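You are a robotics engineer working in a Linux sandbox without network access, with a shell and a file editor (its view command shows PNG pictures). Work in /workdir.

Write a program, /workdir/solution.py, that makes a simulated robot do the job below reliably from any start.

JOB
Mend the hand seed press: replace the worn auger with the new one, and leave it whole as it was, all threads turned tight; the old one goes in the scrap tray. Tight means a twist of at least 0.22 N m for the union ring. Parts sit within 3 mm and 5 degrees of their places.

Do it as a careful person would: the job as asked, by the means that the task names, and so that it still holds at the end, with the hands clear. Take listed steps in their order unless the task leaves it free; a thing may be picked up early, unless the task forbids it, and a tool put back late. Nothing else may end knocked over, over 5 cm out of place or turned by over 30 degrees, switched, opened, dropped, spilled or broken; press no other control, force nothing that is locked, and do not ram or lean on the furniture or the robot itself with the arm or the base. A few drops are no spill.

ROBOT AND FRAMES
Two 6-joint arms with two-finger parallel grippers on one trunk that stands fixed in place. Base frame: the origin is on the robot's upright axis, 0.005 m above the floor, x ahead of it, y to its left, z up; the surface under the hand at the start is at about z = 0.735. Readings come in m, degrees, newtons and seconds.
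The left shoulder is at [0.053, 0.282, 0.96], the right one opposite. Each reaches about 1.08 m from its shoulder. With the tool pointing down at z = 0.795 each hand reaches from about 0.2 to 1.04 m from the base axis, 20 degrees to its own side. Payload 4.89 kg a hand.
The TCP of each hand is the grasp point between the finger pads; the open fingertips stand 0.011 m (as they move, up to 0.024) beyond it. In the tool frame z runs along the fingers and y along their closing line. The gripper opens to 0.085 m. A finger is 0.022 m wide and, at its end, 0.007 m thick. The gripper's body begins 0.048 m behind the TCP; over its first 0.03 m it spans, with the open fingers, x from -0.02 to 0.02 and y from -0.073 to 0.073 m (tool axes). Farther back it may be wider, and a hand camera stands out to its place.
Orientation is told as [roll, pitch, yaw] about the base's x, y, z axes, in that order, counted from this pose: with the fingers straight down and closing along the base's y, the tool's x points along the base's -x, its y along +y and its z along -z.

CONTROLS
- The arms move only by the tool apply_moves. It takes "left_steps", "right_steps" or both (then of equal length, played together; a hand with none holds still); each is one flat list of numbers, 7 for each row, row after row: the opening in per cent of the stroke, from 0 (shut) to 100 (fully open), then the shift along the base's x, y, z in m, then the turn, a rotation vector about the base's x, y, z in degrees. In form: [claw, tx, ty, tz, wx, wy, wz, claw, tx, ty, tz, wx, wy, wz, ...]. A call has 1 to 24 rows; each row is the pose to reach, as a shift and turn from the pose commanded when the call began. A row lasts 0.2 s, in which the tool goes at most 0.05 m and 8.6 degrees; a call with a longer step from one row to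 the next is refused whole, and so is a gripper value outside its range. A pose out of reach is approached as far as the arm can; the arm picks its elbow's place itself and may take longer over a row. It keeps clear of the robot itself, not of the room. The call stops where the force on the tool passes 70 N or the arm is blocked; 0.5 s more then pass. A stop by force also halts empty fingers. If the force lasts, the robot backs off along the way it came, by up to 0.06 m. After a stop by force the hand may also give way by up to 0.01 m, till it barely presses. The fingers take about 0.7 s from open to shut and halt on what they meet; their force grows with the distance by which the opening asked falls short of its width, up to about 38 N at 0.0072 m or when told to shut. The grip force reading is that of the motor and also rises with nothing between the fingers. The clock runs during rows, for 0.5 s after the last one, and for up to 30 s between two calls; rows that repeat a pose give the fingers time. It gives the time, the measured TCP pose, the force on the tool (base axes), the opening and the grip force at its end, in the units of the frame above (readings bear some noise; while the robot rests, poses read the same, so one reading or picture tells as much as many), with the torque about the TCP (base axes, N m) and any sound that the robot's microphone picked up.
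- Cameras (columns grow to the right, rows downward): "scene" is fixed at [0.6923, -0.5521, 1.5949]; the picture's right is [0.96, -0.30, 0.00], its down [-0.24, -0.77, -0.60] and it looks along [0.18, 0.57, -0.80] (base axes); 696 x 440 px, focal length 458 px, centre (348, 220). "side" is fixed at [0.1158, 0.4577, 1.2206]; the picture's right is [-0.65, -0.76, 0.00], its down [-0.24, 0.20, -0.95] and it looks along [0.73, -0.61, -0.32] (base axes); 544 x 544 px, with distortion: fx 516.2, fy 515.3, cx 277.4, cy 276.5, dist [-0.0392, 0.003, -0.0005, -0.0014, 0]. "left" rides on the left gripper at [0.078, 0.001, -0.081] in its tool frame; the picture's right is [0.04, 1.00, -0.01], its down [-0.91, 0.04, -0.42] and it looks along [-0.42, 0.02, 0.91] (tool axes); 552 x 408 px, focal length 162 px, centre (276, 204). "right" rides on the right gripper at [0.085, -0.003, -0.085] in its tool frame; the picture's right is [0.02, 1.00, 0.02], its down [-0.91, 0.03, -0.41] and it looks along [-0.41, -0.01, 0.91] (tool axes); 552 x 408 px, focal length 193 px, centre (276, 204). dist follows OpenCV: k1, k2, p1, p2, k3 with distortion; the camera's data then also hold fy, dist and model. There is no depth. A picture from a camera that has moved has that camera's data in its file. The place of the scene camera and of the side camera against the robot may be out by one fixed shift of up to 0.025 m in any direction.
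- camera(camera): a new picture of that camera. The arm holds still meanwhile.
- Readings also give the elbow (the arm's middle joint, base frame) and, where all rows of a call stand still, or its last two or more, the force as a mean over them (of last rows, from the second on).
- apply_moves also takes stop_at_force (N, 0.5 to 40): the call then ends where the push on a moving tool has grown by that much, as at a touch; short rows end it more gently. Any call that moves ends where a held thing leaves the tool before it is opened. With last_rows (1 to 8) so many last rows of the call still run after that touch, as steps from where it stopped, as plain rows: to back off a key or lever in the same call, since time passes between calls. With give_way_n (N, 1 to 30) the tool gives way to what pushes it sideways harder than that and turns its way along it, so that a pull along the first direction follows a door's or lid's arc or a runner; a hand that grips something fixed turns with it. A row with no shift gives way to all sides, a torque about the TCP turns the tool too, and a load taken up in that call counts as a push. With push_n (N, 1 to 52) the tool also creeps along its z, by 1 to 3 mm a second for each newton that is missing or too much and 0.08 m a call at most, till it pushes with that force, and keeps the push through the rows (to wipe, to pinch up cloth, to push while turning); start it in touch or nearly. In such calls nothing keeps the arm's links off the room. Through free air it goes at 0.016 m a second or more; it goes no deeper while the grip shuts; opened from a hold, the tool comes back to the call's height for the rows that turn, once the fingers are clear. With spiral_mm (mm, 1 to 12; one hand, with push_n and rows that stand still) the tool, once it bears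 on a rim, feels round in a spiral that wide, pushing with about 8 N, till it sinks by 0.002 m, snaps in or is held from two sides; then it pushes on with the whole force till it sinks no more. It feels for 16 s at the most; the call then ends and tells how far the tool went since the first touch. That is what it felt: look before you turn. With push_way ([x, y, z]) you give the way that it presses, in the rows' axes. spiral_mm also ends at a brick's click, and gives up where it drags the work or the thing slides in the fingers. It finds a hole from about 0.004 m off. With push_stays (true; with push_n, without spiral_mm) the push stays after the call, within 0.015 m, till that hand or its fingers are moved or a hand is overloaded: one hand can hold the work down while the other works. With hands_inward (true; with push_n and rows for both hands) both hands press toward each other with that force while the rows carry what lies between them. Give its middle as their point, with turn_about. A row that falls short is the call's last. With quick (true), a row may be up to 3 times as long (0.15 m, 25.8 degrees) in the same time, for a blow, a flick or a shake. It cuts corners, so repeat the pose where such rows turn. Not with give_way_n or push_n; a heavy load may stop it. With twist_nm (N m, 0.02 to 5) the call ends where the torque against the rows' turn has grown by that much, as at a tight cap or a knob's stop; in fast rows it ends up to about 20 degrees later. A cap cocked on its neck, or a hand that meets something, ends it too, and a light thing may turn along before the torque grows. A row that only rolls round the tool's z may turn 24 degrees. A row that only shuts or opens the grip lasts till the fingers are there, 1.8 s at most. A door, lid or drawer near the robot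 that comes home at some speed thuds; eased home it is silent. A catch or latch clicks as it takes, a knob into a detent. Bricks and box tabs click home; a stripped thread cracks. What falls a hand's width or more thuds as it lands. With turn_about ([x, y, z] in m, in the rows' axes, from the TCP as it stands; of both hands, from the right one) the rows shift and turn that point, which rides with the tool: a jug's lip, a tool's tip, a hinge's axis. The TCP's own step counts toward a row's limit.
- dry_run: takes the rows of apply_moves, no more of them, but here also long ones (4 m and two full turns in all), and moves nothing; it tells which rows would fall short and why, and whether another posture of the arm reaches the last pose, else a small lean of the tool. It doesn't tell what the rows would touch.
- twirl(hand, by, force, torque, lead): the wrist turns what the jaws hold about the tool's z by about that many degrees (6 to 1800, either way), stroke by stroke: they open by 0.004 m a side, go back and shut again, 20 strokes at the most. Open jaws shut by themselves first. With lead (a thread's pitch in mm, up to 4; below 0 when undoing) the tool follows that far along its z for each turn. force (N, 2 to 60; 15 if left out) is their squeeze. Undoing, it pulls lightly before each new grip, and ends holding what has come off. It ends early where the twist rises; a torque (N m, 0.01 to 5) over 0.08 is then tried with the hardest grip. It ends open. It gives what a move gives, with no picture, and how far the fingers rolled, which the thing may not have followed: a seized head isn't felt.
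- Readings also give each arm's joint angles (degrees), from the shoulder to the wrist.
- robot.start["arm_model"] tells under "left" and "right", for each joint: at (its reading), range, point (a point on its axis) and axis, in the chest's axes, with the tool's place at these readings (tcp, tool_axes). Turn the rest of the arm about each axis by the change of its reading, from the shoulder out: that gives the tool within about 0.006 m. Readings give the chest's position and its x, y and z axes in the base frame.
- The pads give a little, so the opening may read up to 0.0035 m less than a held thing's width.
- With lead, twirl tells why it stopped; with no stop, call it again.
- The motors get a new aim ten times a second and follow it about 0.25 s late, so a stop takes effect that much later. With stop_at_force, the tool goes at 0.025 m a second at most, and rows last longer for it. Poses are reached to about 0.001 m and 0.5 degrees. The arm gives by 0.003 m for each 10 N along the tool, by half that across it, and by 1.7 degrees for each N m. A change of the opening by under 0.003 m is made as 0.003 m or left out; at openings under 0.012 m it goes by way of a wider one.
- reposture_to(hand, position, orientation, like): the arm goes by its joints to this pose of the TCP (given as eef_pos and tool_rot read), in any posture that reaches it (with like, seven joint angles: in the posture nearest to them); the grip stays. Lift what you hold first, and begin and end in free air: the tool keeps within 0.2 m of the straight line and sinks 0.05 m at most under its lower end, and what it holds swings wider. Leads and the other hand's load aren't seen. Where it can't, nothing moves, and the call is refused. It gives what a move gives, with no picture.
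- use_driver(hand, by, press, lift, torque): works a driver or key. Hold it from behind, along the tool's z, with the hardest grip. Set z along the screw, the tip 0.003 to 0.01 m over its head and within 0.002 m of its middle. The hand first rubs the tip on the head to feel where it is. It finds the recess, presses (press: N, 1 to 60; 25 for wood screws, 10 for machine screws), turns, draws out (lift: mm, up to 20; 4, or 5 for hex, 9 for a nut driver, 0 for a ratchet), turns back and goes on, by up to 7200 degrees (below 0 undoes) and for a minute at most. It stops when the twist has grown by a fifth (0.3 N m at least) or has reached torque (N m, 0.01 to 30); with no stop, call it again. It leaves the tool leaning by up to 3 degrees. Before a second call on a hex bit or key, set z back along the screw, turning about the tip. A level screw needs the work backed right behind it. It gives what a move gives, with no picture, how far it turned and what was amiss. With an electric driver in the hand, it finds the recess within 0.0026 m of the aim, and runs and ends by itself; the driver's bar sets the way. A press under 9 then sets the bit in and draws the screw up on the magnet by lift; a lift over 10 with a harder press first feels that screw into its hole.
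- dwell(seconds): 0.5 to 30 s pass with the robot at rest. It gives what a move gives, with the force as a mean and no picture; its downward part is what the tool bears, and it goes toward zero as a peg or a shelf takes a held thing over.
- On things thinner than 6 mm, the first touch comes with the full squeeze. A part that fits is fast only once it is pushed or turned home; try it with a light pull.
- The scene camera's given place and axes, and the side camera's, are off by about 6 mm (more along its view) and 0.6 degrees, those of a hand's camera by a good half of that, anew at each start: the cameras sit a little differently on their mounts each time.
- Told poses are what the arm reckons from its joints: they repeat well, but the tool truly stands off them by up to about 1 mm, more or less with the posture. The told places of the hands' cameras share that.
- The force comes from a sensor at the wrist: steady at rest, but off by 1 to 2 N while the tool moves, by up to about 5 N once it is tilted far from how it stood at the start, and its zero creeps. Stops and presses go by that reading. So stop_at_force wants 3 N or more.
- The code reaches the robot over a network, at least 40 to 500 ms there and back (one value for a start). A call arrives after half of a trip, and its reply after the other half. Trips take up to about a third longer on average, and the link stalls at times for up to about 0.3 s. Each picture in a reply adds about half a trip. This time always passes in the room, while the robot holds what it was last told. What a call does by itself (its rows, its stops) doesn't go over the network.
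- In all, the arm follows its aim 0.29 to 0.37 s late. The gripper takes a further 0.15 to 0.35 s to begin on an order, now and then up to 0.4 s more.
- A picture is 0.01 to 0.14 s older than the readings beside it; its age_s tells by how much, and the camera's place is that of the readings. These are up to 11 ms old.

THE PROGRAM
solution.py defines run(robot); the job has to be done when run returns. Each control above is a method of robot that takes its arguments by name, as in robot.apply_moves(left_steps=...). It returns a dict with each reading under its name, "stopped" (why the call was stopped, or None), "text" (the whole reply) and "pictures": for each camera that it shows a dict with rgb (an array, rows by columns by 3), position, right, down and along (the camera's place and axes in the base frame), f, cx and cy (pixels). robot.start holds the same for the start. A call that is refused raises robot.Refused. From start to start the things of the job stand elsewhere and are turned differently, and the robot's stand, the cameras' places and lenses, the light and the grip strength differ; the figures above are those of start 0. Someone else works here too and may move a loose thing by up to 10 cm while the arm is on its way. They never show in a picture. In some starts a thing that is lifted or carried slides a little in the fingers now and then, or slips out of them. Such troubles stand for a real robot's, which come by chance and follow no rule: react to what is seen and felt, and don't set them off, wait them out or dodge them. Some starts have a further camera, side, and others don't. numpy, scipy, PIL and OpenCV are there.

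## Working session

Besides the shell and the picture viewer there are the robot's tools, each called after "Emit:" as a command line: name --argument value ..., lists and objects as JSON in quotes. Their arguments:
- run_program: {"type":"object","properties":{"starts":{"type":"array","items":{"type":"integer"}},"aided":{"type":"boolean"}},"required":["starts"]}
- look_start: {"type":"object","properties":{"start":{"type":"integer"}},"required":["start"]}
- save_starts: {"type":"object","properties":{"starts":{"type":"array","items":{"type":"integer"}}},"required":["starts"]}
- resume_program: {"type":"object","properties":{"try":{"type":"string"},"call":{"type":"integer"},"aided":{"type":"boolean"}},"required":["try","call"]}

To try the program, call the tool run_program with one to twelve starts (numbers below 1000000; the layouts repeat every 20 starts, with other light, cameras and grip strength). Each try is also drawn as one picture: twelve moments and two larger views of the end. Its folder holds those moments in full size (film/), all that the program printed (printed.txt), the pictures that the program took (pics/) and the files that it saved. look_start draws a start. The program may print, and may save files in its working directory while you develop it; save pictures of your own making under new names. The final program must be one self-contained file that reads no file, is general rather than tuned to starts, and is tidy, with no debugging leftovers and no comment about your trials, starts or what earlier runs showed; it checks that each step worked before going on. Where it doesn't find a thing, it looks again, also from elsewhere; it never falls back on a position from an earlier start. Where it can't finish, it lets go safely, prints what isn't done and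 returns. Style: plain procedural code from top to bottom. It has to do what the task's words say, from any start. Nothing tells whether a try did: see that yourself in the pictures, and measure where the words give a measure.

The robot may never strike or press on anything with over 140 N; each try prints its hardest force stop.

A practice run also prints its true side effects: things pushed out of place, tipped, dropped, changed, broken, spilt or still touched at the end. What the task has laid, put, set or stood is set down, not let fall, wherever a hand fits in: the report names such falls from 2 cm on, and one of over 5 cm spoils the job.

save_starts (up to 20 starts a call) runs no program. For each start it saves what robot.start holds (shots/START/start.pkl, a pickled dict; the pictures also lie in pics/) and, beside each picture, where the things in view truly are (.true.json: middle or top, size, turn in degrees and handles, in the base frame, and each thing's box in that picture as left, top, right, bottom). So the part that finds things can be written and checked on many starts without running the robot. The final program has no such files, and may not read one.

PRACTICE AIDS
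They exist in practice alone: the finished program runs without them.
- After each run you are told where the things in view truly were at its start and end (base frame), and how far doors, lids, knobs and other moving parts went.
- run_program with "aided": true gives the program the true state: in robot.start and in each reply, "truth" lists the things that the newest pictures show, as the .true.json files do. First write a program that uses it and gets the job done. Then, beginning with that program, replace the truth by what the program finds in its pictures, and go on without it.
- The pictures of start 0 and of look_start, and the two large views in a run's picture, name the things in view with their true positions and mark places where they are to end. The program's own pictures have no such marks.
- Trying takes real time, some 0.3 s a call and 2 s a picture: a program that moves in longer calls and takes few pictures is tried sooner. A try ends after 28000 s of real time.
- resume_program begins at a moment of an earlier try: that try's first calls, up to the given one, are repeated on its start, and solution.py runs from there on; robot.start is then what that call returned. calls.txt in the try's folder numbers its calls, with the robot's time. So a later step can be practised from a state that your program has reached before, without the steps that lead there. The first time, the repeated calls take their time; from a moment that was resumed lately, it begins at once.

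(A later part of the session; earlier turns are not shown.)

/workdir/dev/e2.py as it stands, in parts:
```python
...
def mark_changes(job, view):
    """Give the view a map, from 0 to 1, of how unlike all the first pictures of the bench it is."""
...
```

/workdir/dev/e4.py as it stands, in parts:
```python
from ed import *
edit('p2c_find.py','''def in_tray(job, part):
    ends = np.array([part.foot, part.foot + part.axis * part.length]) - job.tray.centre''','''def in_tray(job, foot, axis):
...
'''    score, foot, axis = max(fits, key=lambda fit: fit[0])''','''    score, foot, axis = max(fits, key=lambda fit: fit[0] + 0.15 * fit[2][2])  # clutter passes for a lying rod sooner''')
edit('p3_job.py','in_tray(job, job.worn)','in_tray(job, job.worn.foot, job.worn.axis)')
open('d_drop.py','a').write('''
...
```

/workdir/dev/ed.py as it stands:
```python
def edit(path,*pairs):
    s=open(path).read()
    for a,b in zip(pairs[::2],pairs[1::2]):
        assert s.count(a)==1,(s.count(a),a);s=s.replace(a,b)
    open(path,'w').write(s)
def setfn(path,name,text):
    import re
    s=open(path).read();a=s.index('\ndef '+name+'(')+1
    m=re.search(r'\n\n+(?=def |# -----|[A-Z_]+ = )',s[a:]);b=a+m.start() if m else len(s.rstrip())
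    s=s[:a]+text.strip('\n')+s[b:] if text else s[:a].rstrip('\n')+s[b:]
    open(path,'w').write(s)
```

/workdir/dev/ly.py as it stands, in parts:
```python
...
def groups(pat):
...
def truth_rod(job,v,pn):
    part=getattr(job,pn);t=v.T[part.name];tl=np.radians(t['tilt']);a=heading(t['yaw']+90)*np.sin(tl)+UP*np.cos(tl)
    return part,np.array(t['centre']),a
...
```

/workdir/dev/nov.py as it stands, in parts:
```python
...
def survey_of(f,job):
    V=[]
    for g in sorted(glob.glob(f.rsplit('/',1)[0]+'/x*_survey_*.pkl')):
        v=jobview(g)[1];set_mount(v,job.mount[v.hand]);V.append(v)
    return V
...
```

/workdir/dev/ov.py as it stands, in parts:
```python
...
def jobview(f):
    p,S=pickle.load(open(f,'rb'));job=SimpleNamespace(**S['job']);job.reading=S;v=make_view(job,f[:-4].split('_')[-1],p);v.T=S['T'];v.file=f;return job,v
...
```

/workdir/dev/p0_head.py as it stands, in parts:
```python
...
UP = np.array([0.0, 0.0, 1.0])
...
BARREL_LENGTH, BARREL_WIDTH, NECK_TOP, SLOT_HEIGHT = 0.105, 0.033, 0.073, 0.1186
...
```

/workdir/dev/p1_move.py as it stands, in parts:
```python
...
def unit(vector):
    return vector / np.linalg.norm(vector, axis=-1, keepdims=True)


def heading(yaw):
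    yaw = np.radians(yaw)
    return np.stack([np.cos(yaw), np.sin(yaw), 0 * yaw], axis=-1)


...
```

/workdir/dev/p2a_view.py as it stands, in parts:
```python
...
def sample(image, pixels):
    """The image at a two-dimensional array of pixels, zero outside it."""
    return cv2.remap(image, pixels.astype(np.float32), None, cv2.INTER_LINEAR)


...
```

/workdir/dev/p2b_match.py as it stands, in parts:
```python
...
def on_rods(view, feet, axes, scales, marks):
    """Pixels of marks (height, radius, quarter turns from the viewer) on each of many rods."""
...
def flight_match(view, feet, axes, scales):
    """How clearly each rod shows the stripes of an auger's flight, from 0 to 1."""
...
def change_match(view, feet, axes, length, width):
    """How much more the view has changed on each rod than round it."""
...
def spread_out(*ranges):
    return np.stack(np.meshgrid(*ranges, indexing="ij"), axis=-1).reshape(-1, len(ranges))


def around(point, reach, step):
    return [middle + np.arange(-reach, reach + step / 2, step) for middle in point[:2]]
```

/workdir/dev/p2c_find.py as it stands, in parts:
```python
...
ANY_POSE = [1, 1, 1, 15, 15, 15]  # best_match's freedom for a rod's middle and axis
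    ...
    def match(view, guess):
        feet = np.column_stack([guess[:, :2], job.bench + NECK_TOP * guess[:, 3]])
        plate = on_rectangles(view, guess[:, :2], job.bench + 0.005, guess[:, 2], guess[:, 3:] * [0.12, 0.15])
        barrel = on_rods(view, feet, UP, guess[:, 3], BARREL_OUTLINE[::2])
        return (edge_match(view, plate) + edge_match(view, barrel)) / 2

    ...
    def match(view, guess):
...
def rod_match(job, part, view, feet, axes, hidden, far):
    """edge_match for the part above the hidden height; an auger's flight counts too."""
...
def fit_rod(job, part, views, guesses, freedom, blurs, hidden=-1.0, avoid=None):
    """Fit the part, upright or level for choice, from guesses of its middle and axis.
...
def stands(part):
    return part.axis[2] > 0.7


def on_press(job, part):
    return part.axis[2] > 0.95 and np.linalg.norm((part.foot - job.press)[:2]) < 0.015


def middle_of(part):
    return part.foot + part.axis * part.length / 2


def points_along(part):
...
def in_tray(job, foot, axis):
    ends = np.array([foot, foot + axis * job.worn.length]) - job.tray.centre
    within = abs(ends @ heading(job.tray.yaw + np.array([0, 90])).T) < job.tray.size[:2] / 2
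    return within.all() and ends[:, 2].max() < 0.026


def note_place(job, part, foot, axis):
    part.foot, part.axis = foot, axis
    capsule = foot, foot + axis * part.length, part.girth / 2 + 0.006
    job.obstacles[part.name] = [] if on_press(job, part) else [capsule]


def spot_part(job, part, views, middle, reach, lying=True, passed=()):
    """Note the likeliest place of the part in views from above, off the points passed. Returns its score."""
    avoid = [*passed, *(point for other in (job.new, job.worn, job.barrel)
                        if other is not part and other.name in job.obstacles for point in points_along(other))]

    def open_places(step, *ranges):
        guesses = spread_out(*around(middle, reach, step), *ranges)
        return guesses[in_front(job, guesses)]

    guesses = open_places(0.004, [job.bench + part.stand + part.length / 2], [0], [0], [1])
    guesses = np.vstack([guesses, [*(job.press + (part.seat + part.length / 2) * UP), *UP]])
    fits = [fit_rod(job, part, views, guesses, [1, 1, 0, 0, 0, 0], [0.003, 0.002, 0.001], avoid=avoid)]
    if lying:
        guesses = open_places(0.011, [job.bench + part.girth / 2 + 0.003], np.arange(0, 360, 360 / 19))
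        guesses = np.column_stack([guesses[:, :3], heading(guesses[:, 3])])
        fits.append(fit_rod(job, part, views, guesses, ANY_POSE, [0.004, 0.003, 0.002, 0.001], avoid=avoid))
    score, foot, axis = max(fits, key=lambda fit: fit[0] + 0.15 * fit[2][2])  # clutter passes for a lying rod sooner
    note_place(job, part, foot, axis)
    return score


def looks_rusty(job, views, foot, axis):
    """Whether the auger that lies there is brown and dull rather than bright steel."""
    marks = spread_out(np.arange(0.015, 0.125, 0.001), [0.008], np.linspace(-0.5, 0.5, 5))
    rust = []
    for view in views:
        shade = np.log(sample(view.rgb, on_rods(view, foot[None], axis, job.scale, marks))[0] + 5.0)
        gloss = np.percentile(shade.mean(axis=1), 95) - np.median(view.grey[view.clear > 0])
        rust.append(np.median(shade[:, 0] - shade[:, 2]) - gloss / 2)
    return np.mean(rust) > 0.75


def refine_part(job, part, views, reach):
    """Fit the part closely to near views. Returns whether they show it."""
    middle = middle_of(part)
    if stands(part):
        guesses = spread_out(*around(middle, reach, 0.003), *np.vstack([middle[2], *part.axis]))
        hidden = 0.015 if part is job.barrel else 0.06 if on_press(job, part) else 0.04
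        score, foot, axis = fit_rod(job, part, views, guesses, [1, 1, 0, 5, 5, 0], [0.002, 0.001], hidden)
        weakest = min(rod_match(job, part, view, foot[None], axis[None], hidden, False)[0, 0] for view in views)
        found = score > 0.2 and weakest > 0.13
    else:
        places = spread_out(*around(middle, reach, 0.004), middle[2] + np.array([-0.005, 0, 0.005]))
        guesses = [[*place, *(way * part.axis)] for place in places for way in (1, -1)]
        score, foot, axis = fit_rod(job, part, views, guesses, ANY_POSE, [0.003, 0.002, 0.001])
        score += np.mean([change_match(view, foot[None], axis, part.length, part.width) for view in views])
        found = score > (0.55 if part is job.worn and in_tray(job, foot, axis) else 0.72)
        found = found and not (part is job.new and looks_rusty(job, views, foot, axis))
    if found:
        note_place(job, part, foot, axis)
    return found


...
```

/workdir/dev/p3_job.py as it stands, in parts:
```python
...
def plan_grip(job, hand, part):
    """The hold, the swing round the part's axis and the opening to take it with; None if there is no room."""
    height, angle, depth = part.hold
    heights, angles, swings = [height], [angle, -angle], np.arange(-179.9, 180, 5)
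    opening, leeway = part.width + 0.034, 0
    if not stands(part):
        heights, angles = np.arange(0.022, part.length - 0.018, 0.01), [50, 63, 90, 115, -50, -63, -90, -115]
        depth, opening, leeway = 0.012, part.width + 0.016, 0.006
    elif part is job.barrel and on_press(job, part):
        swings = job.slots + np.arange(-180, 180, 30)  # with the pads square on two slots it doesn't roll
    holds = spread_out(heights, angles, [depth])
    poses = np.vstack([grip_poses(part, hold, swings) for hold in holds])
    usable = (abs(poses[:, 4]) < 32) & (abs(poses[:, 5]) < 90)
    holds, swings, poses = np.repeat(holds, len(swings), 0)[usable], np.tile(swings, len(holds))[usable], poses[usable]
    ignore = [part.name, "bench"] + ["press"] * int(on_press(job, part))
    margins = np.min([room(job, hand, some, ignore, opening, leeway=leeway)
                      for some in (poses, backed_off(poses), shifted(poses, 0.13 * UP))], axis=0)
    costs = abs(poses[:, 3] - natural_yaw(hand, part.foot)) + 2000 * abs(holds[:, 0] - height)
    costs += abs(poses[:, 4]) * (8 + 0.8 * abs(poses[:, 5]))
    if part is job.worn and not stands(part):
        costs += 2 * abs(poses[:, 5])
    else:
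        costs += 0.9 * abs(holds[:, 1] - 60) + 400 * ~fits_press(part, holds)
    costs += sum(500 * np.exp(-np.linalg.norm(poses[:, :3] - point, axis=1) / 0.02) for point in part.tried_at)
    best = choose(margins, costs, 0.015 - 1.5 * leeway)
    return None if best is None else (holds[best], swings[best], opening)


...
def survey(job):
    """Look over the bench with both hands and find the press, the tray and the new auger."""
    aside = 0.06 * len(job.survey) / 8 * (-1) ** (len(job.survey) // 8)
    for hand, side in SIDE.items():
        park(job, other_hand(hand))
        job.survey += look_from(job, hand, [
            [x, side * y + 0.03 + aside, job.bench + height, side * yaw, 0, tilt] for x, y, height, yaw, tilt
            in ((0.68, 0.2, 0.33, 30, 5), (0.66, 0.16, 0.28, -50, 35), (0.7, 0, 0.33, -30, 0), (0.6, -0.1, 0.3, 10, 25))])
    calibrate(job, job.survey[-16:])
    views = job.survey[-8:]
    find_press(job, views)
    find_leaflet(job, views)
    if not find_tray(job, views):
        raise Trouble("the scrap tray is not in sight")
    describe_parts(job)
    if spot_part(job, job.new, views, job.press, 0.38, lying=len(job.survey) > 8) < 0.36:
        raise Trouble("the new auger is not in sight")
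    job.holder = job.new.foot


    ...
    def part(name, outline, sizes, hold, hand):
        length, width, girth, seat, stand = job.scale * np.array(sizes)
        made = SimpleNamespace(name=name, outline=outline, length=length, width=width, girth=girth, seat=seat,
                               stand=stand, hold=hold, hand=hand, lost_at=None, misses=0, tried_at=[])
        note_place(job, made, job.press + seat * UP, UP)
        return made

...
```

```bash
cd /workdir; for f in runs/*/log.txt; do if ! grep -q -E "^DROP|^FAKE" $f; then grep -H "INHAND CHANGED" $f | head -2 | sed -e 's/runs.//' -e 's/.log.txt//' -e 's/  */ /g' | cut -c1-150; fi; done; echo; for f in runs/*/log.txt; do grep -q -E "^DROP|^FAKE" $f || grep -l "INHAND first" $f; done | wc -l; grep -h "leant" runs/023_start11/log.txt | cut -c1-420 | head -3
```

```text
011_start9: INHAND CHANGED 255.2 worn auger [12.6 0.4 17.7] tilt 90 yaw 5.0 tool [ 0.7135 -0.2106 0.8523 95.1424 -0.4927 -34.8015] gap 0.022
011_start9: INHAND CHANGED 313.7 new auger [14.3 -1.1 30.7] tilt 0 yaw 172.0 tool [ 0.8002 -0.0075 0.8667 -5.6495 -0.2601 29.9003] gap 0.0224
012_start12: INHAND CHANGED 222.5 worn auger [21.3 0. 26.9] tilt 0 yaw -88.0 tool [ 0.8035 0.1266 0.8709 -10.0184 0.0578 54.7 ] gap 0.0216
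012_start13: INHAND CHANGED 299.6 new auger [17.4 0.5 28.2] tilt 1 yaw 1.0 tool [ 0.7049 -0.0016 0.8611 -9.45 -0.0866 30. ] gap 0.0211
012_start21: INHAND CHANGED 295.2 new auger [23.1 -0.1 45.1] tilt 1 yaw -179.0 tool [ 0.7906 0.1406 0.8836 -9.9498 -0.0867 29.9 ] gap 0.0216
013_start27: INHAND CHANGED 327.9 new auger [15.9 0.9 28.9] tilt 0 yaw 77.0 tool [ 0.8299 0.1134 0.939 -69.9 0. 30.2 ] gap 0.0208
013_start30: INHAND CHANGED 257.2 worn auger [11.9 -0.7 18.1] tilt 90 yaw 11.0 tool [ 0.7506 -0.2364 0.849 100.7706 0.3277 -35.0007] gap 0.022
013_start31: INHAND CHANGED 344.1 press barrel [ 7.7 -0.1 16. ] tilt 0 yaw -109.0 tool [ 0.5197 -0.4298 1.0287 -0.1 -0.1732 30.0002] gap 0.0328
013_start38: INHAND CHANGED 231.9 worn auger [ 7.1 -0.1 18.8] tilt 90 yaw -33.0 tool [ 0.732 -0.094 0.8043 56.9575 -0.0818 -35.1 ] gap 0.0219
016_start14: INHAND CHANGED 456.0 press barrel [ 0.8 -0.2 3.3] tilt 1 yaw -103.0 tool [ 0.8022 0.1511 0.8577 33.1064 0.2571 50.0007] gap 0.0297
017_start14: INHAND CHANGED 460.6 press barrel [-3. -0.3 5.3] tilt 0 yaw -87.0 tool [ 0.7982 0.1525 0.8532 17.2949 -0.2587 49.7007] gap 0.0612

51
207 421.0 l reach_round_lying/feel/play [0.8362, -0.1722, 0.7896] [-30.1, 0.0, 14.4] F [-0.1, -1.4, -1.1] M [0.12, -0.02, 0.06] g 0.0384 0.1 the left forearm leant on something, up to 20 N stops so far: 1 stopped in row 21 (left hand): the arm was blocked (forearm on something outside); the commanded pose is now the measured one
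208 422.0 l grip/reach_round_lying/play [0.8356, -0.1702, 0.7918] [-30.0, 0.1, 14.4] F [0.9, -1.1, -0.8] M [0.09, 0.1, -0.03] g 0.0384 0.0 the left forearm leant on something, up to 7 N stops so far: 1
209 423.5 l reach_round_lying/set_jaws/play [0.8354, -0.1711, 0.793] [-30.1, 0.0, 14.3] F [-0.2, -0.7, -1.2] M [0.01, -0.04, 0.03] g 0.0265 0.0 the left forearm leant on something, up to 17 N stops so far: 1
```

```bash
cd /workdir; cat dev/lib.py dev/ofl.py dev/ly.py dev/t20.py dev/mx.py | head -150; du -sh runs; df -h . | tail -1
```

```text
import pickle,json,glob,numpy as np,cv2
from PIL import Image
def load(s):
    d=pickle.load(open(f'/workdir/shots/{s}/start.pkl','rb'))
    T={}
    for f in glob.glob(f'/workdir/shots/{s}/pics/*.true.json'):
        for t in json.load(open(f))['things']: T[t['name']]=t
    return d,T
def proj(p,X):
    X=np.asarray(X,float)-np.asarray(p['position'])
    z=X@np.asarray(p['along']);x=X@np.asarray(p['right'])/z;y=X@np.asarray(p['down'])/z
    if 'dist' in p:
        k1,k2,p1,p2,k3=p['dist'];r2=x*x+y*y;g=1+k1*r2+k2*r2**2+k3*r2**3
        x,y=x*g+2*p1*x*y+p2*(r2+2*x*x),y*g+p1*(r2+2*y*y)+2*p2*x*y
    return np.stack([p['f']*x+p['cx'],p.get('fy',p['f'])*y+p['cy']],-1)
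def montage(ims,n,path):
    ims=[np.asarray(i) for i in ims]
    h=max(i.shape[0] for i in ims);w=max(i.shape[1] for i in ims)
    M=np.zeros((h*((len(ims)+n-1)//n),w*n,3),np.uint8)
    for k,i in enumerate(ims):
        if i.ndim==2:i=np.dstack([i]*3)
        M[k//n*h:k//n*h+i.shape[0],k%n*w:k%n*w+i.shape[1]]=i[...,:3]
    Image.fromarray(M).save(path)
def crop(p,X,half,size):
    uv=proj(p,X);z=(np.asarray(X)-p['position'])@p['along'];r=half*p['f']/z
    return Image.fromarray(p['rgb']).transform((size,size),Image.EXTENT,(uv[0]-r,uv[1]-r,uv[0]+r,uv[1]+r),Image.BICUBIC)
def plane(p,O,U,V,ur,vr,res,grid=None):
    us=np.arange(ur[0],ur[1],res);vs=np.arange(vr[1],vr[0],-res)
    X=np.asarray(O)+us[None,:,None]*np.asarray(U,float)+vs[:,None,None]*np.asarray(V,float)
    uv=(proj(p,X)-0.5).astype(np.float32)
    im=cv2.remap(p['rgb'],uv[...,0],uv[...,1],cv2.INTER_CUBIC)
    if grid:
        o=im.copy()
        for g in np.arange(np.ceil(ur[0]/grid),ur[1]/grid):
            x=int(round((g*grid-ur[0])/res));cv2.line(o,(x,0),(x,9999),(0,255,255),1)
        for g in np.arange(np.ceil(vr[0]/grid),vr[1]/grid):
            y=int(round((vr[1]-g*grid)/res));cv2.line(o,(0,y),(9999,y),(0,255,255),1)
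        im=cv2.addWeighted(im,.75,o,.25,0)
        for g in np.arange(np.ceil(ur[0]/grid),ur[1]/grid):
            x=int(round((g*grid-ur[0])/res));cv2.putText(im,'%d'%round(g*grid*1000),(x-8,10),0,.35,(255,255,255))
        for g in np.arange(np.ceil(vr[0]/grid),vr[1]/grid):
            y=int(round((vr[1]-g*grid)/res));cv2.putText(im,'%d'%round(g*grid*1000),(0,y+3),0,.35,(255,255,255))
    return im
def facing(p,O,ur,vr,res,grid=None):
    d=np.asarray(O)-p['position'];d[2]=0;d/=np.linalg.norm(d)
    return plane(p,O,[d[1],-d[0],0],[0,0,1],ur,vr,res,grid)
def X(run,n):
    return pickle.load(open(glob.glob(f'/workdir/runs/{run:03d}_*/x{n:03d}_*')[0],'rb'))
import sys,glob,pickle,time,re
from lib import montage
import numpy as np
np.set_printoptions(precision=3,suppress=True,linewidth=200)
for f in ['p0_head.py','p1_move.py']+sorted(glob.glob('/workdir/dev/p2*.py')): exec(open(f if f[0]=='/' else '/workdir/dev/'+f).read())
def blank(): return SimpleNamespace(reading={},mount={h:np.zeros(6) for h in SIDE},bench=.735,obstacles={},scale=1.)
def getview(job,f):
    p,S=pickle.load(open(f,'rb'));job.reading=S;v=make_view(job,f[:-4].split('_')[-1],p);v.T=S['T'];v.file=f;return v
def tru(T):
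    s=T['new auger']['size'][2]/.134;c=np.array(T['union ring']['centre']);c[2]=T['press barrel']['foot_top_z'][0]-.073*s
    return c,s
RUNS=sorted(glob.glob('/workdir/runs/01[123]_*'))
def calibrated(run):
    job=blank();job.mount,job.bench=pickle.load(open(run+'/cal.pkl','rb'));return job
def face(v,foot,axis,s,ur,vr,res=.00025,grid=.01):
    side=unit(np.cross(axis,v.origin-foot));us=np.arange(*ur,res);vs=np.arange(vr[1],vr[0],-res)
    im=cv2.remap(v.rgb,project(v,foot+s*(us[None,:,None]*side+vs[:,None,None]*axis)).astype(np.float32),None,cv2.INTER_CUBIC)
    o=im.copy()
    for g in np.arange(np.ceil(ur[0]/grid),ur[1]/grid): x=int(round((g*grid-ur[0])/res));cv2.line(o,(x,0),(x,9999),(0,255,255),1)
    for g in np.arange(np.ceil(vr[0]/grid),vr[1]/grid):
        y=int(round((vr[1]-g*grid)/res));cv2.line(o,(0,y),(9999,y),(0,255,255),1)
        for i in(im,o):cv2.putText(i,'%d'%round(g*grid*1000),(0,y+3),0,.35,(255,255,255))
    return cv2.addWeighted(im,.75,o,.25,0)
# collect view groups (triples) of look_over with a lying auger
from ov import *
def groups(pat):
    G=[]
    for run in sorted(glob.glob('/workdir/runs/'+pat)):
        L=open(run+'/log.txt').read().split('\n');cur=[]
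        for l in L:
            m=re.match(r'\d+ \S+ PIC (\d+) (\S+) (\S+)',l)
            if m: cur=cur+[f'{run}/x{int(m[1]):03d}_{m[2]}_{m[3]}.pkl'] if m[2]=='look_over' else []
            m=re.match(r'# (spot|refine)_part \[.*?\] (new|worn) auger',l)
            if m and cur: G.append((m[1],m[2],cur[-3:]));cur=[]
    return G
def truth_rod(job,v,pn):
    part=getattr(job,pn);t=v.T[part.name];tl=np.radians(t['tilt']);a=heading(t['yaw']+90)*np.sin(tl)+UP*np.cos(tl)
    return part,np.array(t['centre']),a
if __name__=='__main__':
    ims=[];seen=set()
    for kind,pn,fs in groups(sys.argv[1]):
        if pn!=sys.argv[2] or kind!=sys.argv[3]:continue
        job,v=jobview(fs[-1]);part,c,a=truth_rod(job,v,pn)
        key=(fs[0].split('/')[-2],tuple(c.round(2)))
        if key in seen or a[2]>.7 or (kind=='refine' and np.linalg.norm(middle_of(part)-c)>.05):continue
        seen.add(key)
        for f in fs[:2]:
            job,v=jobview(f);e=project(v,np.array([[c-a*.075,c-a*.067],[c+a*.067,c+a*.075]]))
            im=crop(v,e,Z=2,R=75);cv2.putText(im,f.split('/')[-2][4:]+f.split('/')[-1][:4],(3,12),0,.4,(0,255,255));ims.append(im)
    montage(ims[:20],5 if len(ims)>16 else 4,'/tmp/a.png')
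from nov import *
seen={};R={'new':[],'worn':[]}
marks=np.array([(h,.008,q) for h in np.arange(.015,.125,.001) for q in(-.5,-.25,0,.25,.5)])
for kind,pn,fs in groups('020_*')+groups('01[68]_*'):
    if kind!='refine':continue
    p,S=pickle.load(open(fs[-1],'rb'));key=(fs[0].split('/')[-2],pn,tuple(np.round(S['T'][pn+' auger']['centre'],2)))
    if key in seen:continue
    job,v=jobview(fs[-1]);part,c,a=truth_rod(job,v,pn)
    if np.linalg.norm(middle_of(part)-c)>.02:continue
    seen[key]=1;a=part.axis;o=[]
    for f in fs:
        v=jobview(f)[1];x=np.log(sample(v.rgb,on_rods(v,(c-a*part.length/2)[None],a[None],job.scale,marks))[0]+5.)
        g=x.mean(1);o.append([np.median(x[:,0]-x[:,2]),np.percentile(x[:,0]-x[:,2],10),np.percentile(x[:,0]-x[:,1],10),np.percentile(g,95)-np.median(v.grey[v.clear>0]),np.std(x[:,0]-x[:,2])])
    R[pn].append(np.mean(o,0))
for k,r in R.items():
    r=np.array(r);print(k,len(r));print(np.percentile(r,[0,10,50,90,100],axis=0).round(2))
from lib import *
import sys
# usage: mx.py out ncols scale files...
out,n,sc=sys.argv[1],int(sys.argv[2]),float(sys.argv[3])
ims=[]
for f in sys.argv[4:]:
    p=pickle.load(open(f,'rb'))[0]
    im=cv2.resize(p['rgb'],None,fx=sc,fy=sc,interpolation=cv2.INTER_CUBIC)
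    cv2.putText(im,f.split('/')[-1],(4,14),0,.5,(0,255,255),1)
    ims.append(im)
montage(ims,n,out)
4.9G	runs
/dev/vda        252G  6.6G   75G   9% /
```

```bash
cd /workdir; cat dev/ov.py dev/nov.py dev/t19.py dev/ed.py; ls runs | tail -32 | tr '\n' ' '
```

```text
# overlay true outline on saved views: ov.py out part ncols files...
from ofl import *
def jobview(f):
    p,S=pickle.load(open(f,'rb'));job=SimpleNamespace(**S['job']);job.reading=S;v=make_view(job,f[:-4].split('_')[-1],p);v.T=S['T'];v.file=f;return job,v
def crop(v,ends,Z=3,R=70,edges=False):
    c=ends.reshape(-1,2).mean(0).round().astype(int)
    src=v.rgb if not edges else np.dstack([np.clip(np.linalg.norm(v.edges,axis=2)*200,0,255).astype(np.uint8)]*3)
    im=cv2.getRectSubPix(src,(2*R+1,2*R+1),(float(c[0]),float(c[1])));im=cv2.resize(im,None,fx=Z,fy=Z,interpolation=cv2.INTER_CUBIC);o=im.copy()
    for a,b in ends:
        cv2.line(o,tuple((((a-c+R+.5)*Z-.5)*16).astype(int)),tuple((((b-c+R+.5)*Z-.5)*16).astype(int)),(0,255,255),1,cv2.LINE_AA,4)
    return cv2.addWeighted(im,.5,o,.5,0)
if __name__=='__main__':
    ims=[]
    for f in sys.argv[4:]:
        job,v=jobview(f);part=getattr(job,sys.argv[2]);t=v.T['press barrel' if part.name=='barrel' else part.name]
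        foot=np.array(t['centre'])-part.length/2*UP
        e=on_rods(v,foot[None],UP,job.scale,part.outline)[0]
        ims+=[crop(v,e),crop(v,e,edges=True)]
    montage(ims,int(sys.argv[3]),sys.argv[1])
from ly import *
def survey_of(f,job):
    V=[]
    for g in sorted(glob.glob(f.rsplit('/',1)[0]+'/x*_survey_*.pkl')):
        v=jobview(g)[1];set_mount(v,job.mount[v.hand]);V.append(v)
    return V
def tint(rgb,blur):
    shade=np.log(cv2.GaussianBlur(rgb.astype(np.float32),(0,0),blur)+20)
    return 3*shade-2.4*shade.mean(axis=2,keepdims=True)
def novelty(job,view):
    rows,cols=view.clear.shape
    pix=np.dstack(np.meshgrid(np.arange(cols),np.arange(rows))).astype(float)
    points=on_level(view,pix,job.bench)
    now=tint(view.rgb,1.0);least=np.full((rows,cols),9.)
    for old in job.survey:
        pixels=project(old,points);seen=(sample(old.clear,pixels)>.99)&(view.clear>0)&(unit(old.origin-points)[...,2]>.5)
        if seen.sum()<1000:continue
        before=sample(tint(old.rgb,.5),pixels)
        change=now-before;change-=np.median(change[seen],axis=0)
        least=np.where(seen,np.minimum(least,cv2.GaussianBlur(np.linalg.norm(change,axis=2)*seen,(0,0),1)),least)
    ok=least<9
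    return np.where(ok,least/np.median(least[ok]),0)
if __name__=='__main__':
    seen=set();ims=[]
    for kind,pn,fs in groups('020_*'):
        if pn!='new' or kind!=sys.argv[1]:continue
        job,v=jobview(fs[0]);part,c,a=truth_rod(job,v,pn)
        key=(fs[0].split('/')[-2])
        if key in seen or a[2]>.7 or (kind=='refine' and np.linalg.norm(middle_of(part)-c)>.05):continue
        seen.add(key);job.survey=survey_of(fs[0],job);n=novelty(job,v)
        e=project(v,c[None,None]);ims.append(crop(v,e[:0].reshape(0,2,2) if 0 else np.array([[e[0,0],e[0,0]]]),Z=1,R=130))
        v.rgb=np.dstack([np.clip(n*25,0,255).astype(np.uint8)]*3);ims.append(crop(v,np.array([[e[0,0],e[0,0]]]),Z=1,R=130))
    montage(ims,6,'/tmp/a.png')
from nov import *
import ofl
_bm=ofl.best_match;SC=[]
def bm(*a):
    r=_bm(*a);SC.append(r);return r
ofl.best_match=bm
seen={};k=0
for kind,pn,fs in groups('020_*')+groups('018_start[24]'):
    if kind!=sys.argv[1]:continue
    job,v=jobview(fs[-1]);part,c,a=truth_rod(job,v,pn)
    near=np.linalg.norm(middle_of(part)-c)<.05
    key=(fs[0].split('/')[-2],tuple(c.round(2)),near if kind=='refine' else 0,tuple(middle_of(part).round(1)) if kind=='refine' and not near else 0)
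    if key in seen:continue
    seen[key]=1;k+=1
    if k%2!=int(sys.argv[2]):continue
    job.survey=survey_of(fs[0],job);V=[jobview(f)[1] for f in fs];part.outline=AUGER_OUTLINE
    t0=time.time()
    for v in V:mark_changes(job,v)
    if kind=='spot':
        mid=part.lost_at;spot_part(job,part,V,mid,.3);s=[x[1] for x in SC[-2:]];e=middle_of(part)-c;ch=np.mean([change_match(v,part.foot[None],part.axis[None],part.length,part.width)[0] for v in V])
        spot_part(job,part,V,mid,.3,passed=list(c+np.outer(np.linspace(-.09,.09,11),a)));s2=[x[1] for x in SC[-2:]]
        print(key[0],fs[0].split('/')[-1][:4],pn,np.round(s,2),'ch %.2f'%ch,(e*1000).round(),'dist %.2f'%np.linalg.norm((c-mid)[:2]),'false',np.round(s2,2),'%.0fs'%(time.time()-t0))
    else:
        refine_part(job,part,V,.018);b,s=SC[-1];ax=unit(b[3:]);ft=b[:3]-ax*part.length/2
        ch=[change_match(v,ft[None],ax[None],part.length,part.width)[0] for v in V]
        print(key[0],fs[0].split('/')[-1][:4],pn,'TRUE ' if near else 'false','%.2f'%s,np.round(ch,2),((b[:3]-c)*1000).round(),round(bearing(ax)))
def edit(path,*pairs):
    s=open(path).read()
    for a,b in zip(pairs[::2],pairs[1::2]):
        assert s.count(a)==1,(s.count(a),a);s=s.replace(a,b)
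    open(path,'w').write(s)
def setfn(path,name,text):
    import re
    s=open(path).read();a=s.index('\ndef '+name+'(')+1
    m=re.search(r'\n\n+(?=def |# -----|[A-Z_]+ = )',s[a:]);b=a+m.start() if m else len(s.rstrip())
    s=s[:a]+text.strip('\n')+s[b:] if text else s[:a].rstrip('\n')+s[b:]
    open(path,'w').write(s)
019_start106 019_start107 019_start108 019_start109 020_start0 020_start1 020_start18 020_start2 020_start3 020_start4 020_start5 020_start6 021_start0 021_start1 021_start10 021_start11 021_start18 021_start3 021_start5 021_start7 021_start8 021_start9 022_start0 022_start1 022_start18 022_start3 023_start10 023_start11 023_start5 023_start7 023_start8 023_start9 
```

```bash
cd /workdir/dev; cat > t21.py <<'E'
from nov import *
import ofl
_bm=ofl.best_match;SC=[]
def bm(*a):
    r=_bm(*a);SC.append(r);return r
ofl.best_match=bm
def rustv(job,views,foot,axis,lo=.015):
    marks = spread_out(np.arange(lo, 0.125, 0.001), [0.008], np.linspace(-0.5, 0.5, 5));rust=[]
    for view in views:
        shade = np.log(sample(view.rgb, on_rods(view, foot[None], axis, job.scale, marks))[0] + 5.0)
        gloss = np.percentile(shade.mean(axis=1), 95) - np.median(view.grey[view.clear > 0])
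        rust.append(np.median(shade[:, 0] - shade[:, 2]) - gloss / 2)
    return np.mean(rust)
if __name__=='__main__':
  seen={};k=0
  for kind,pn,fs in groups('02[123]_*'):
    if kind!='refine' or pn!='worn' or len(fs)<2:continue
    job,v=jobview(fs[-1]);part,c,a=truth_rod(job,v,pn)
    near=np.linalg.norm(middle_of(part)-c)<.05
    key=(fs[0].split('/')[-2],tuple(c.round(2)),near,tuple(middle_of(part).round(1)) if not near else 0)
    if key in seen:continue
    seen[key]=1;k+=1
    if k%2!=int(sys.argv[1]):continue
    job.survey=survey_of(fs[0],job);V=[jobview(f)[1] for f in fs]
    for v in V:mark_changes(job,v)
    d0=np.linalg.norm(middle_of(part)-c)
    refine_part(job,part,V,.018);b,s=SC[-1];ax=unit(b[3:]);ft=b[:3]-ax*part.length/2
    ch=np.mean([change_match(v,ft[None],ax[None],part.length,part.width)[0] for v in V])
    print(key[0],fs[0].split('/')[-1][:4],'tray' if in_tray(job,ft,ax) else '    ','d0 %3.0f'%(d0*1000),'err %3.0f'%(np.linalg.norm(b[:3]-c)*1000),'s %.2f ch %.2f rust %.2f fl %.2f'%(s,ch,rustv(job,V,ft,ax),np.mean([flight_match(v,ft[None],ax[None],job.scale) for v in V])))
E
export OMP_NUM_THREADS=1; python t21.py 0 > o0.txt 2>&1 & python t21.py 1 > o1.txt 2>&1; wait; sort o0.txt o1.txt
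```

```text
022_start18 x026      d0   2 err   2 s 0.75 ch 0.39 rust 1.32 fl 0.22
022_start18 x047 tray d0   9 err   1 s 0.72 ch 0.39 rust 1.31 fl 0.30
022_start3 x047 tray d0   8 err   1 s 0.83 ch 0.38 rust 1.52 fl 0.31
023_start11 x032      d0 292 err 304 s 0.60 ch 0.30 rust 3.14 fl 0.06
023_start11 x071      d0 296 err 286 s 0.43 ch 0.24 rust 2.87 fl 0.07
023_start11 x077      d0 126 err 130 s 0.46 ch 0.31 rust 2.45 fl 0.06
023_start11 x131      d0 246 err 244 s 0.74 ch 0.55 rust 2.62 fl 0.11
023_start5 x046 tray d0   8 err   1 s 0.79 ch 0.41 rust 1.21 fl 0.30
023_start7 x045      d0   7 err  10 s 0.68 ch 0.31 rust 1.10 fl 0.09
023_start7 x061 tray d0  24 err   1 s 0.85 ch 0.45 rust 1.24 fl 0.29
023_start8 x026      d0   1 err   0 s 0.76 ch 0.41 rust 1.35 fl 0.27
023_start8 x091      d0   7 err   1 s 1.00 ch 0.54 rust 1.57 fl 0.24
023_start8 x103 tray d0   2 err   1 s 0.93 ch 0.45 rust 1.46 fl 0.24
023_start9 x176      d0 250 err 234 s 0.27 ch 0.22 rust 2.23 fl 0.12
023_start9 x188      d0 201 err 198 s 0.63 ch 0.34 rust 2.92 fl 0.07
023_start9 x203      d0   9 err   2 s 0.60 ch 0.32 rust 1.31 fl 0.30
023_start9 x218 tray d0   5 err   3 s 0.85 ch 0.42 rust 1.22 fl 0.34
```

```bash
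cd /workdir/dev; cat > t22.py <<'E'
from t21 import *
R={'new':[],'worn':[]}
for run in sorted(glob.glob('/workdir/runs/01[678]_*')+glob.glob('/workdir/runs/02[0-3]_*')):
    cur=[];done=set()
    for l in open(run+'/log.txt'):
        m=re.match(r'\d+ \S+ PIC (\d+) (\S+) (\S+)',l)
        if m: cur=cur+[f'{run}/x{int(m[1]):03d}_{m[2]}_{m[3]}.pkl'] if m[2]=='look_round' else []
        m=re.match(r'# refine_part \[.*?\] (new|worn) auger True',l)
        if m and cur and m[1] not in done:
            done.add(m[1]);job,v=jobview(cur[-1]);part,c,a=truth_rod(job,v,m[1])
            if np.linalg.norm(middle_of(part)-c)>.03 or a[2]<.9: continue
            R[m[1]].append(rustv(job,[jobview(f)[1] for f in cur[-3:]],c-UP*part.length/2,UP,.06))
for k,r in R.items(): print(k,len(r),np.sort(r).round(2))
E
OMP_NUM_THREADS=1 python t22.py
```

```text
new 9 [0.29 0.32 0.39 0.47 0.48 0.48 0.53 0.54 0.64]
worn 10 [0.92 0.95 1.08 1.11 1.11 1.17 1.22 1.23 1.36 1.43]
```

View /workdir/runs/023_start11/film.png

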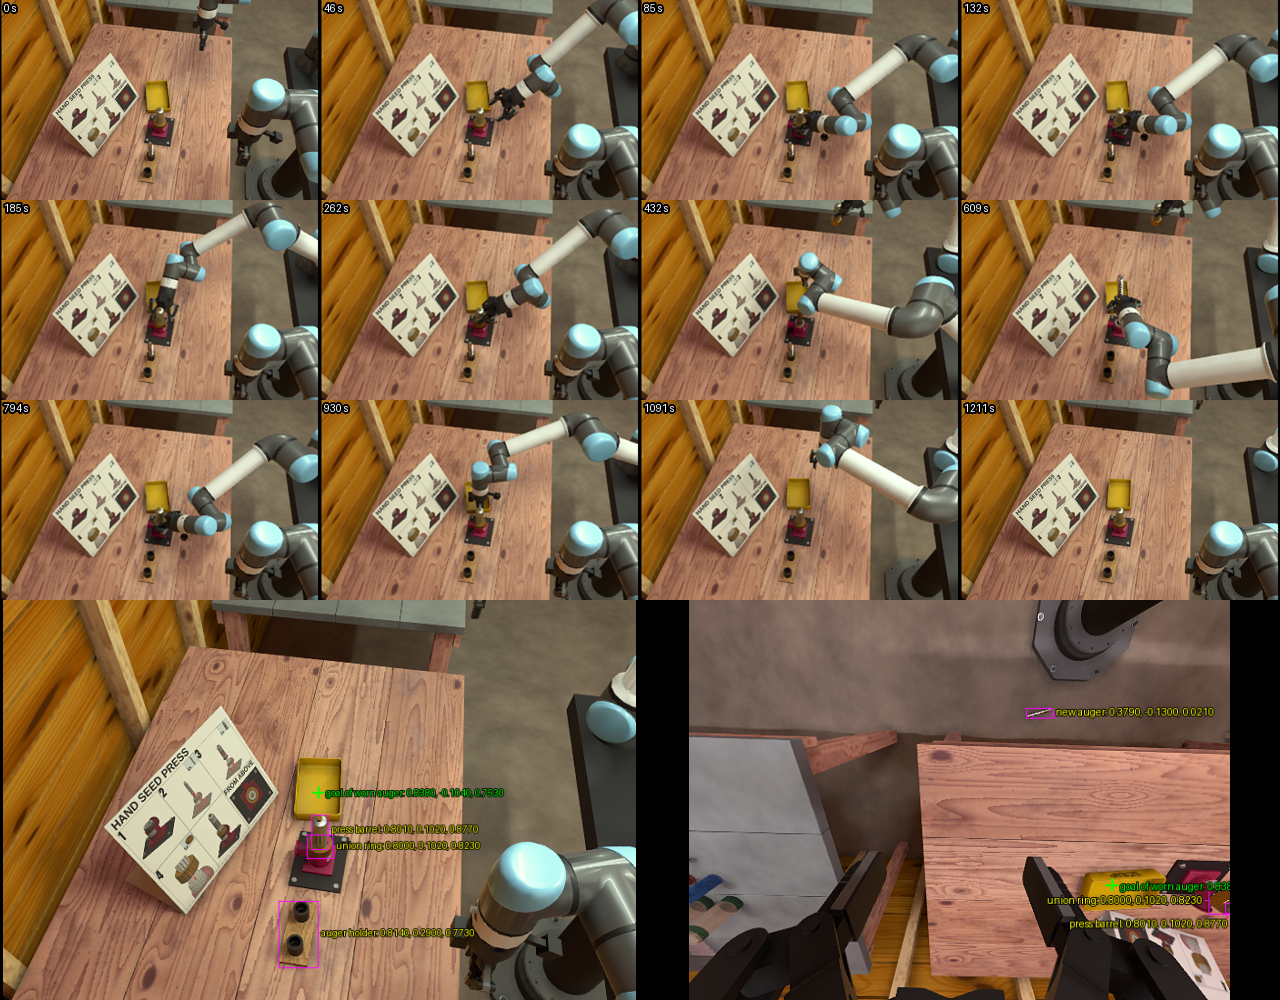

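```bash
cd /workdir/dev; mkdir -p bak023; cp p*.py bak023/; cat > /tmp/e.py <<'E'
import sys;sys.path.insert(0,'/workdir/dev')
from ed import *
F='p2c_find.py';J='p3_job.py'
setfn(F,'on_press','''
def on_press(job, part):
    return stands(part) and np.linalg.norm((part.foot - job.press)[:2]) < 0.025


def in_place(job, part):
    return on_press(job, part) and part.axis[2] > 0.995
''')
edit(F,'job.obstacles[part.name] = [] if on_press(job, part) else [capsule]','job.obstacles[part.name] = [] if in_place(job, part) else [capsule]',
'''    guesses = np.vstack([guesses, [*(job.press + (part.seat + part.length / 2) * UP), *UP]])
''','',
'''        fits.append(fit_rod(job, part, views, guesses, ANY_POSE, [0.004, 0.003, 0.002, 0.001], avoid=avoid))
''','''        fits.append(fit_rod(job, part, views, guesses, ANY_POSE, [0.004, 0.003, 0.002, 0.001], avoid=avoid))
        rises, slants, yaws = spread_out(np.arange(0, 0.05, 0.005), np.arange(0, 0.6, 0.07), np.arange(0, 360, 10)).T
        axes = unit(UP + slants[:, None] * heading(yaws))
        middles = job.press + NECK_TOP * UP + axes * (part.seat + rises[:, None] + part.length / 2 - NECK_TOP)
        fits.append(fit_rod(job, part, views, np.hstack([middles, axes]), ANY_POSE, [0.002, 0.001], avoid=avoid))
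''',
'def spot_part(job, part, views, middle, reach, lying=True, passed=()):\n    """Note the likeliest place of the part in views from above, off the points passed. Returns its score."""',
'def spot_part(job, part, views, middle, reach, fallen=True, passed=()):\n    """Note the likeliest place of the part in views from above, off the points passed. Returns its score.\n\n    It may stand on the bench or, if it may have fallen, lie there or lean in the press\'s neck.\n    """',
'    if lying:\n','    if fallen:\n')
setfn(F,'looks_rusty','''
def colour_fits(job, part, views, foot, axis):
    """Whether the rod there is as brown and dull as the part: steel is less so than rust, warm paint more."""
    marks = spread_out(np.arange(0.06 if axis[2] > 0.7 else 0.015, 0.125, 0.001), [0.008], np.linspace(-0.5, 0.5, 5))
    rust = []
    for view in views:
        shade = np.log(sample(view.rgb, on_rods(view, foot[None], axis, job.scale, marks))[0] + 5.0)
        gloss = np.percentile(shade.mean(axis=1), 95) - np.median(view.grey[view.clear > 0])
        rust.append(np.median(shade[:, 0] - shade[:, 2]) - gloss / 2)
    return np.mean(rust) < 0.85 if part is job.new else part is job.barrel or 0.75 < np.mean(rust) < 2
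''')
setfn(F,'refine_part','''
def refine_part(job, part, views, reach):
    """Fit the part closely to near views. Returns whether they show it."""
    middle = middle_of(part)
    if stands(part):
        guesses = spread_out(*around(middle, reach, 0.003), *np.vstack([middle[2], *part.axis]))
        hidden = 0.015 if part is job.barrel else 0.06 if in_place(job, part) else 0.04
        score, foot, axis = fit_rod(job, part, views, guesses, [1, 1, 0, 5, 5, 0], [0.002, 0.001], hidden)
        weakest = min(rod_match(job, part, view, foot[None], axis[None], hidden, False)[0, 0] for view in views)
        found = score > 0.2 and weakest > 0.13 and (part.lost_at is None or colour_fits(job, part, views, foot, axis))
    else:
        places = spread_out(*around(middle, reach, 0.004), middle[2] + np.array([-0.005, 0, 0.005]))
        guesses = [[*place, *(way * part.axis)] for place in places for way in (1, -1)]
        score, foot, axis = fit_rod(job, part, views, guesses, ANY_POSE, [0.003, 0.002, 0.001])
        score += np.mean([change_match(view, foot[None], axis, part.length, part.width) for view in views])
        found = score > 0.72 and colour_fits(job, part, views, foot, axis)
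    if found:
        note_place(job, part, foot, axis)
    return found
''')
edit(J,'lying=len(job.survey) > 8','fallen=len(job.survey) > 8')
E
python /tmp/e.py; cat > t23.py <<'E'
from t21 import *
k=0;seen={}
for kind,pn,fs in groups(sys.argv[1]):
    if kind!='spot':continue
    job,v=jobview(fs[-1]);part,c,a=truth_rod(job,v,pn)
    key=(fs[0].split('/')[-2],tuple(c.round(2)))
    if key in seen:continue
    seen[key]=1;k+=1
    if k%2!=int(sys.argv[2]):continue
    job.survey=survey_of(fs[0],job);V=[jobview(f)[1] for f in fs]
    for v in V:mark_changes(job,v)
    t0=time.time();spot_part(job,part,V,part.lost_at,.22)
    print(key[0],fs[0].split('/')[-1][:4],pn,np.round([x[1] for x in SC[-3:]],2),((middle_of(part)-c)*1000).round(),'tilt %.0f'%np.degrees(np.arccos(part.axis[2])),v.T[part.name]['tilt'],'neck',((SC[-1][0][:3]-c)*1000).round(),'%.0fs'%(time.time()-t0))
E
export OMP_NUM_THREADS=1; python t23.py '02[23]_*' 0 > o0.txt 2>&1 & python t23.py '02[23]_*' 1 > o1.txt 2>&1; wait; sort o0.txt o1.txt
```

```text
022_start0 x030 new [0.48 0.55 0.59] [ 498. -209.  850.] tilt 32 90 neck [ 498. -209.  850.] 5s
022_start1 x030 new [0.56 0.79 0.63] [5. 2. 3.] tilt 90 90 neck [-185.   81.   98.] 4s
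022_start18 x023 worn [0.69 0.97 0.69] [-1.  0. -2.] tilt 90 90 neck [-170.   63.  109.] 4s
022_start3 x030 new [0.48 0.82 0.68] [-3.  5.  0.] tilt 90 87 neck [-24. -92.  94.] 4s
023_start11 x023 worn [0.63 0.6  0.92] [ 2. -1.  3.] tilt 18 20 neck [ 2. -1.  3.] 4s
023_start11 x052 new [0.53 0.77 0.73] [  62. -149.  115.] tilt 1 90 neck [  62. -149.  115.] 4s
023_start11 x074 worn [0.55 0.77 0.42] [ 37. -98. -69.] tilt 90 0 neck [12. 14. 30.] 4s
023_start5 x029 new [0.44 0.81 0.54] [-7.  1.  1.] tilt 90 90 neck [  69. -295.  103.] 4s
023_start7 x019 worn [0.75 0.71 0.93] [ 0. -1. 26.] tilt 1 0 neck [ 0. -1. 26.] 4s
023_start7 x030 new [0.7  0.61 0.66] [ 1. -0. -1.] tilt 0 0 neck [108. -13.  25.] 4s
023_start8 x023 worn [0.58 1.01 0.67] [-0. -0. -0.] tilt 90 90 neck [-33.  94. 101.] 4s
023_start8 x041 new [0.48 1.03 0.66] [-308. -197.   13.] tilt 84 90 neck [-168. -193.   87.] 4s
023_start9 x023 worn [0.93 0.66 0.64] [-24. 223.  68.] tilt 0 90 neck [-79.  35. 115.] 4s
023_start9 x039 new [0.48 0.69 0.6 ] [ 82. 248.  99.] tilt 33 90 neck [ 82. 248.  99.] 4s
```

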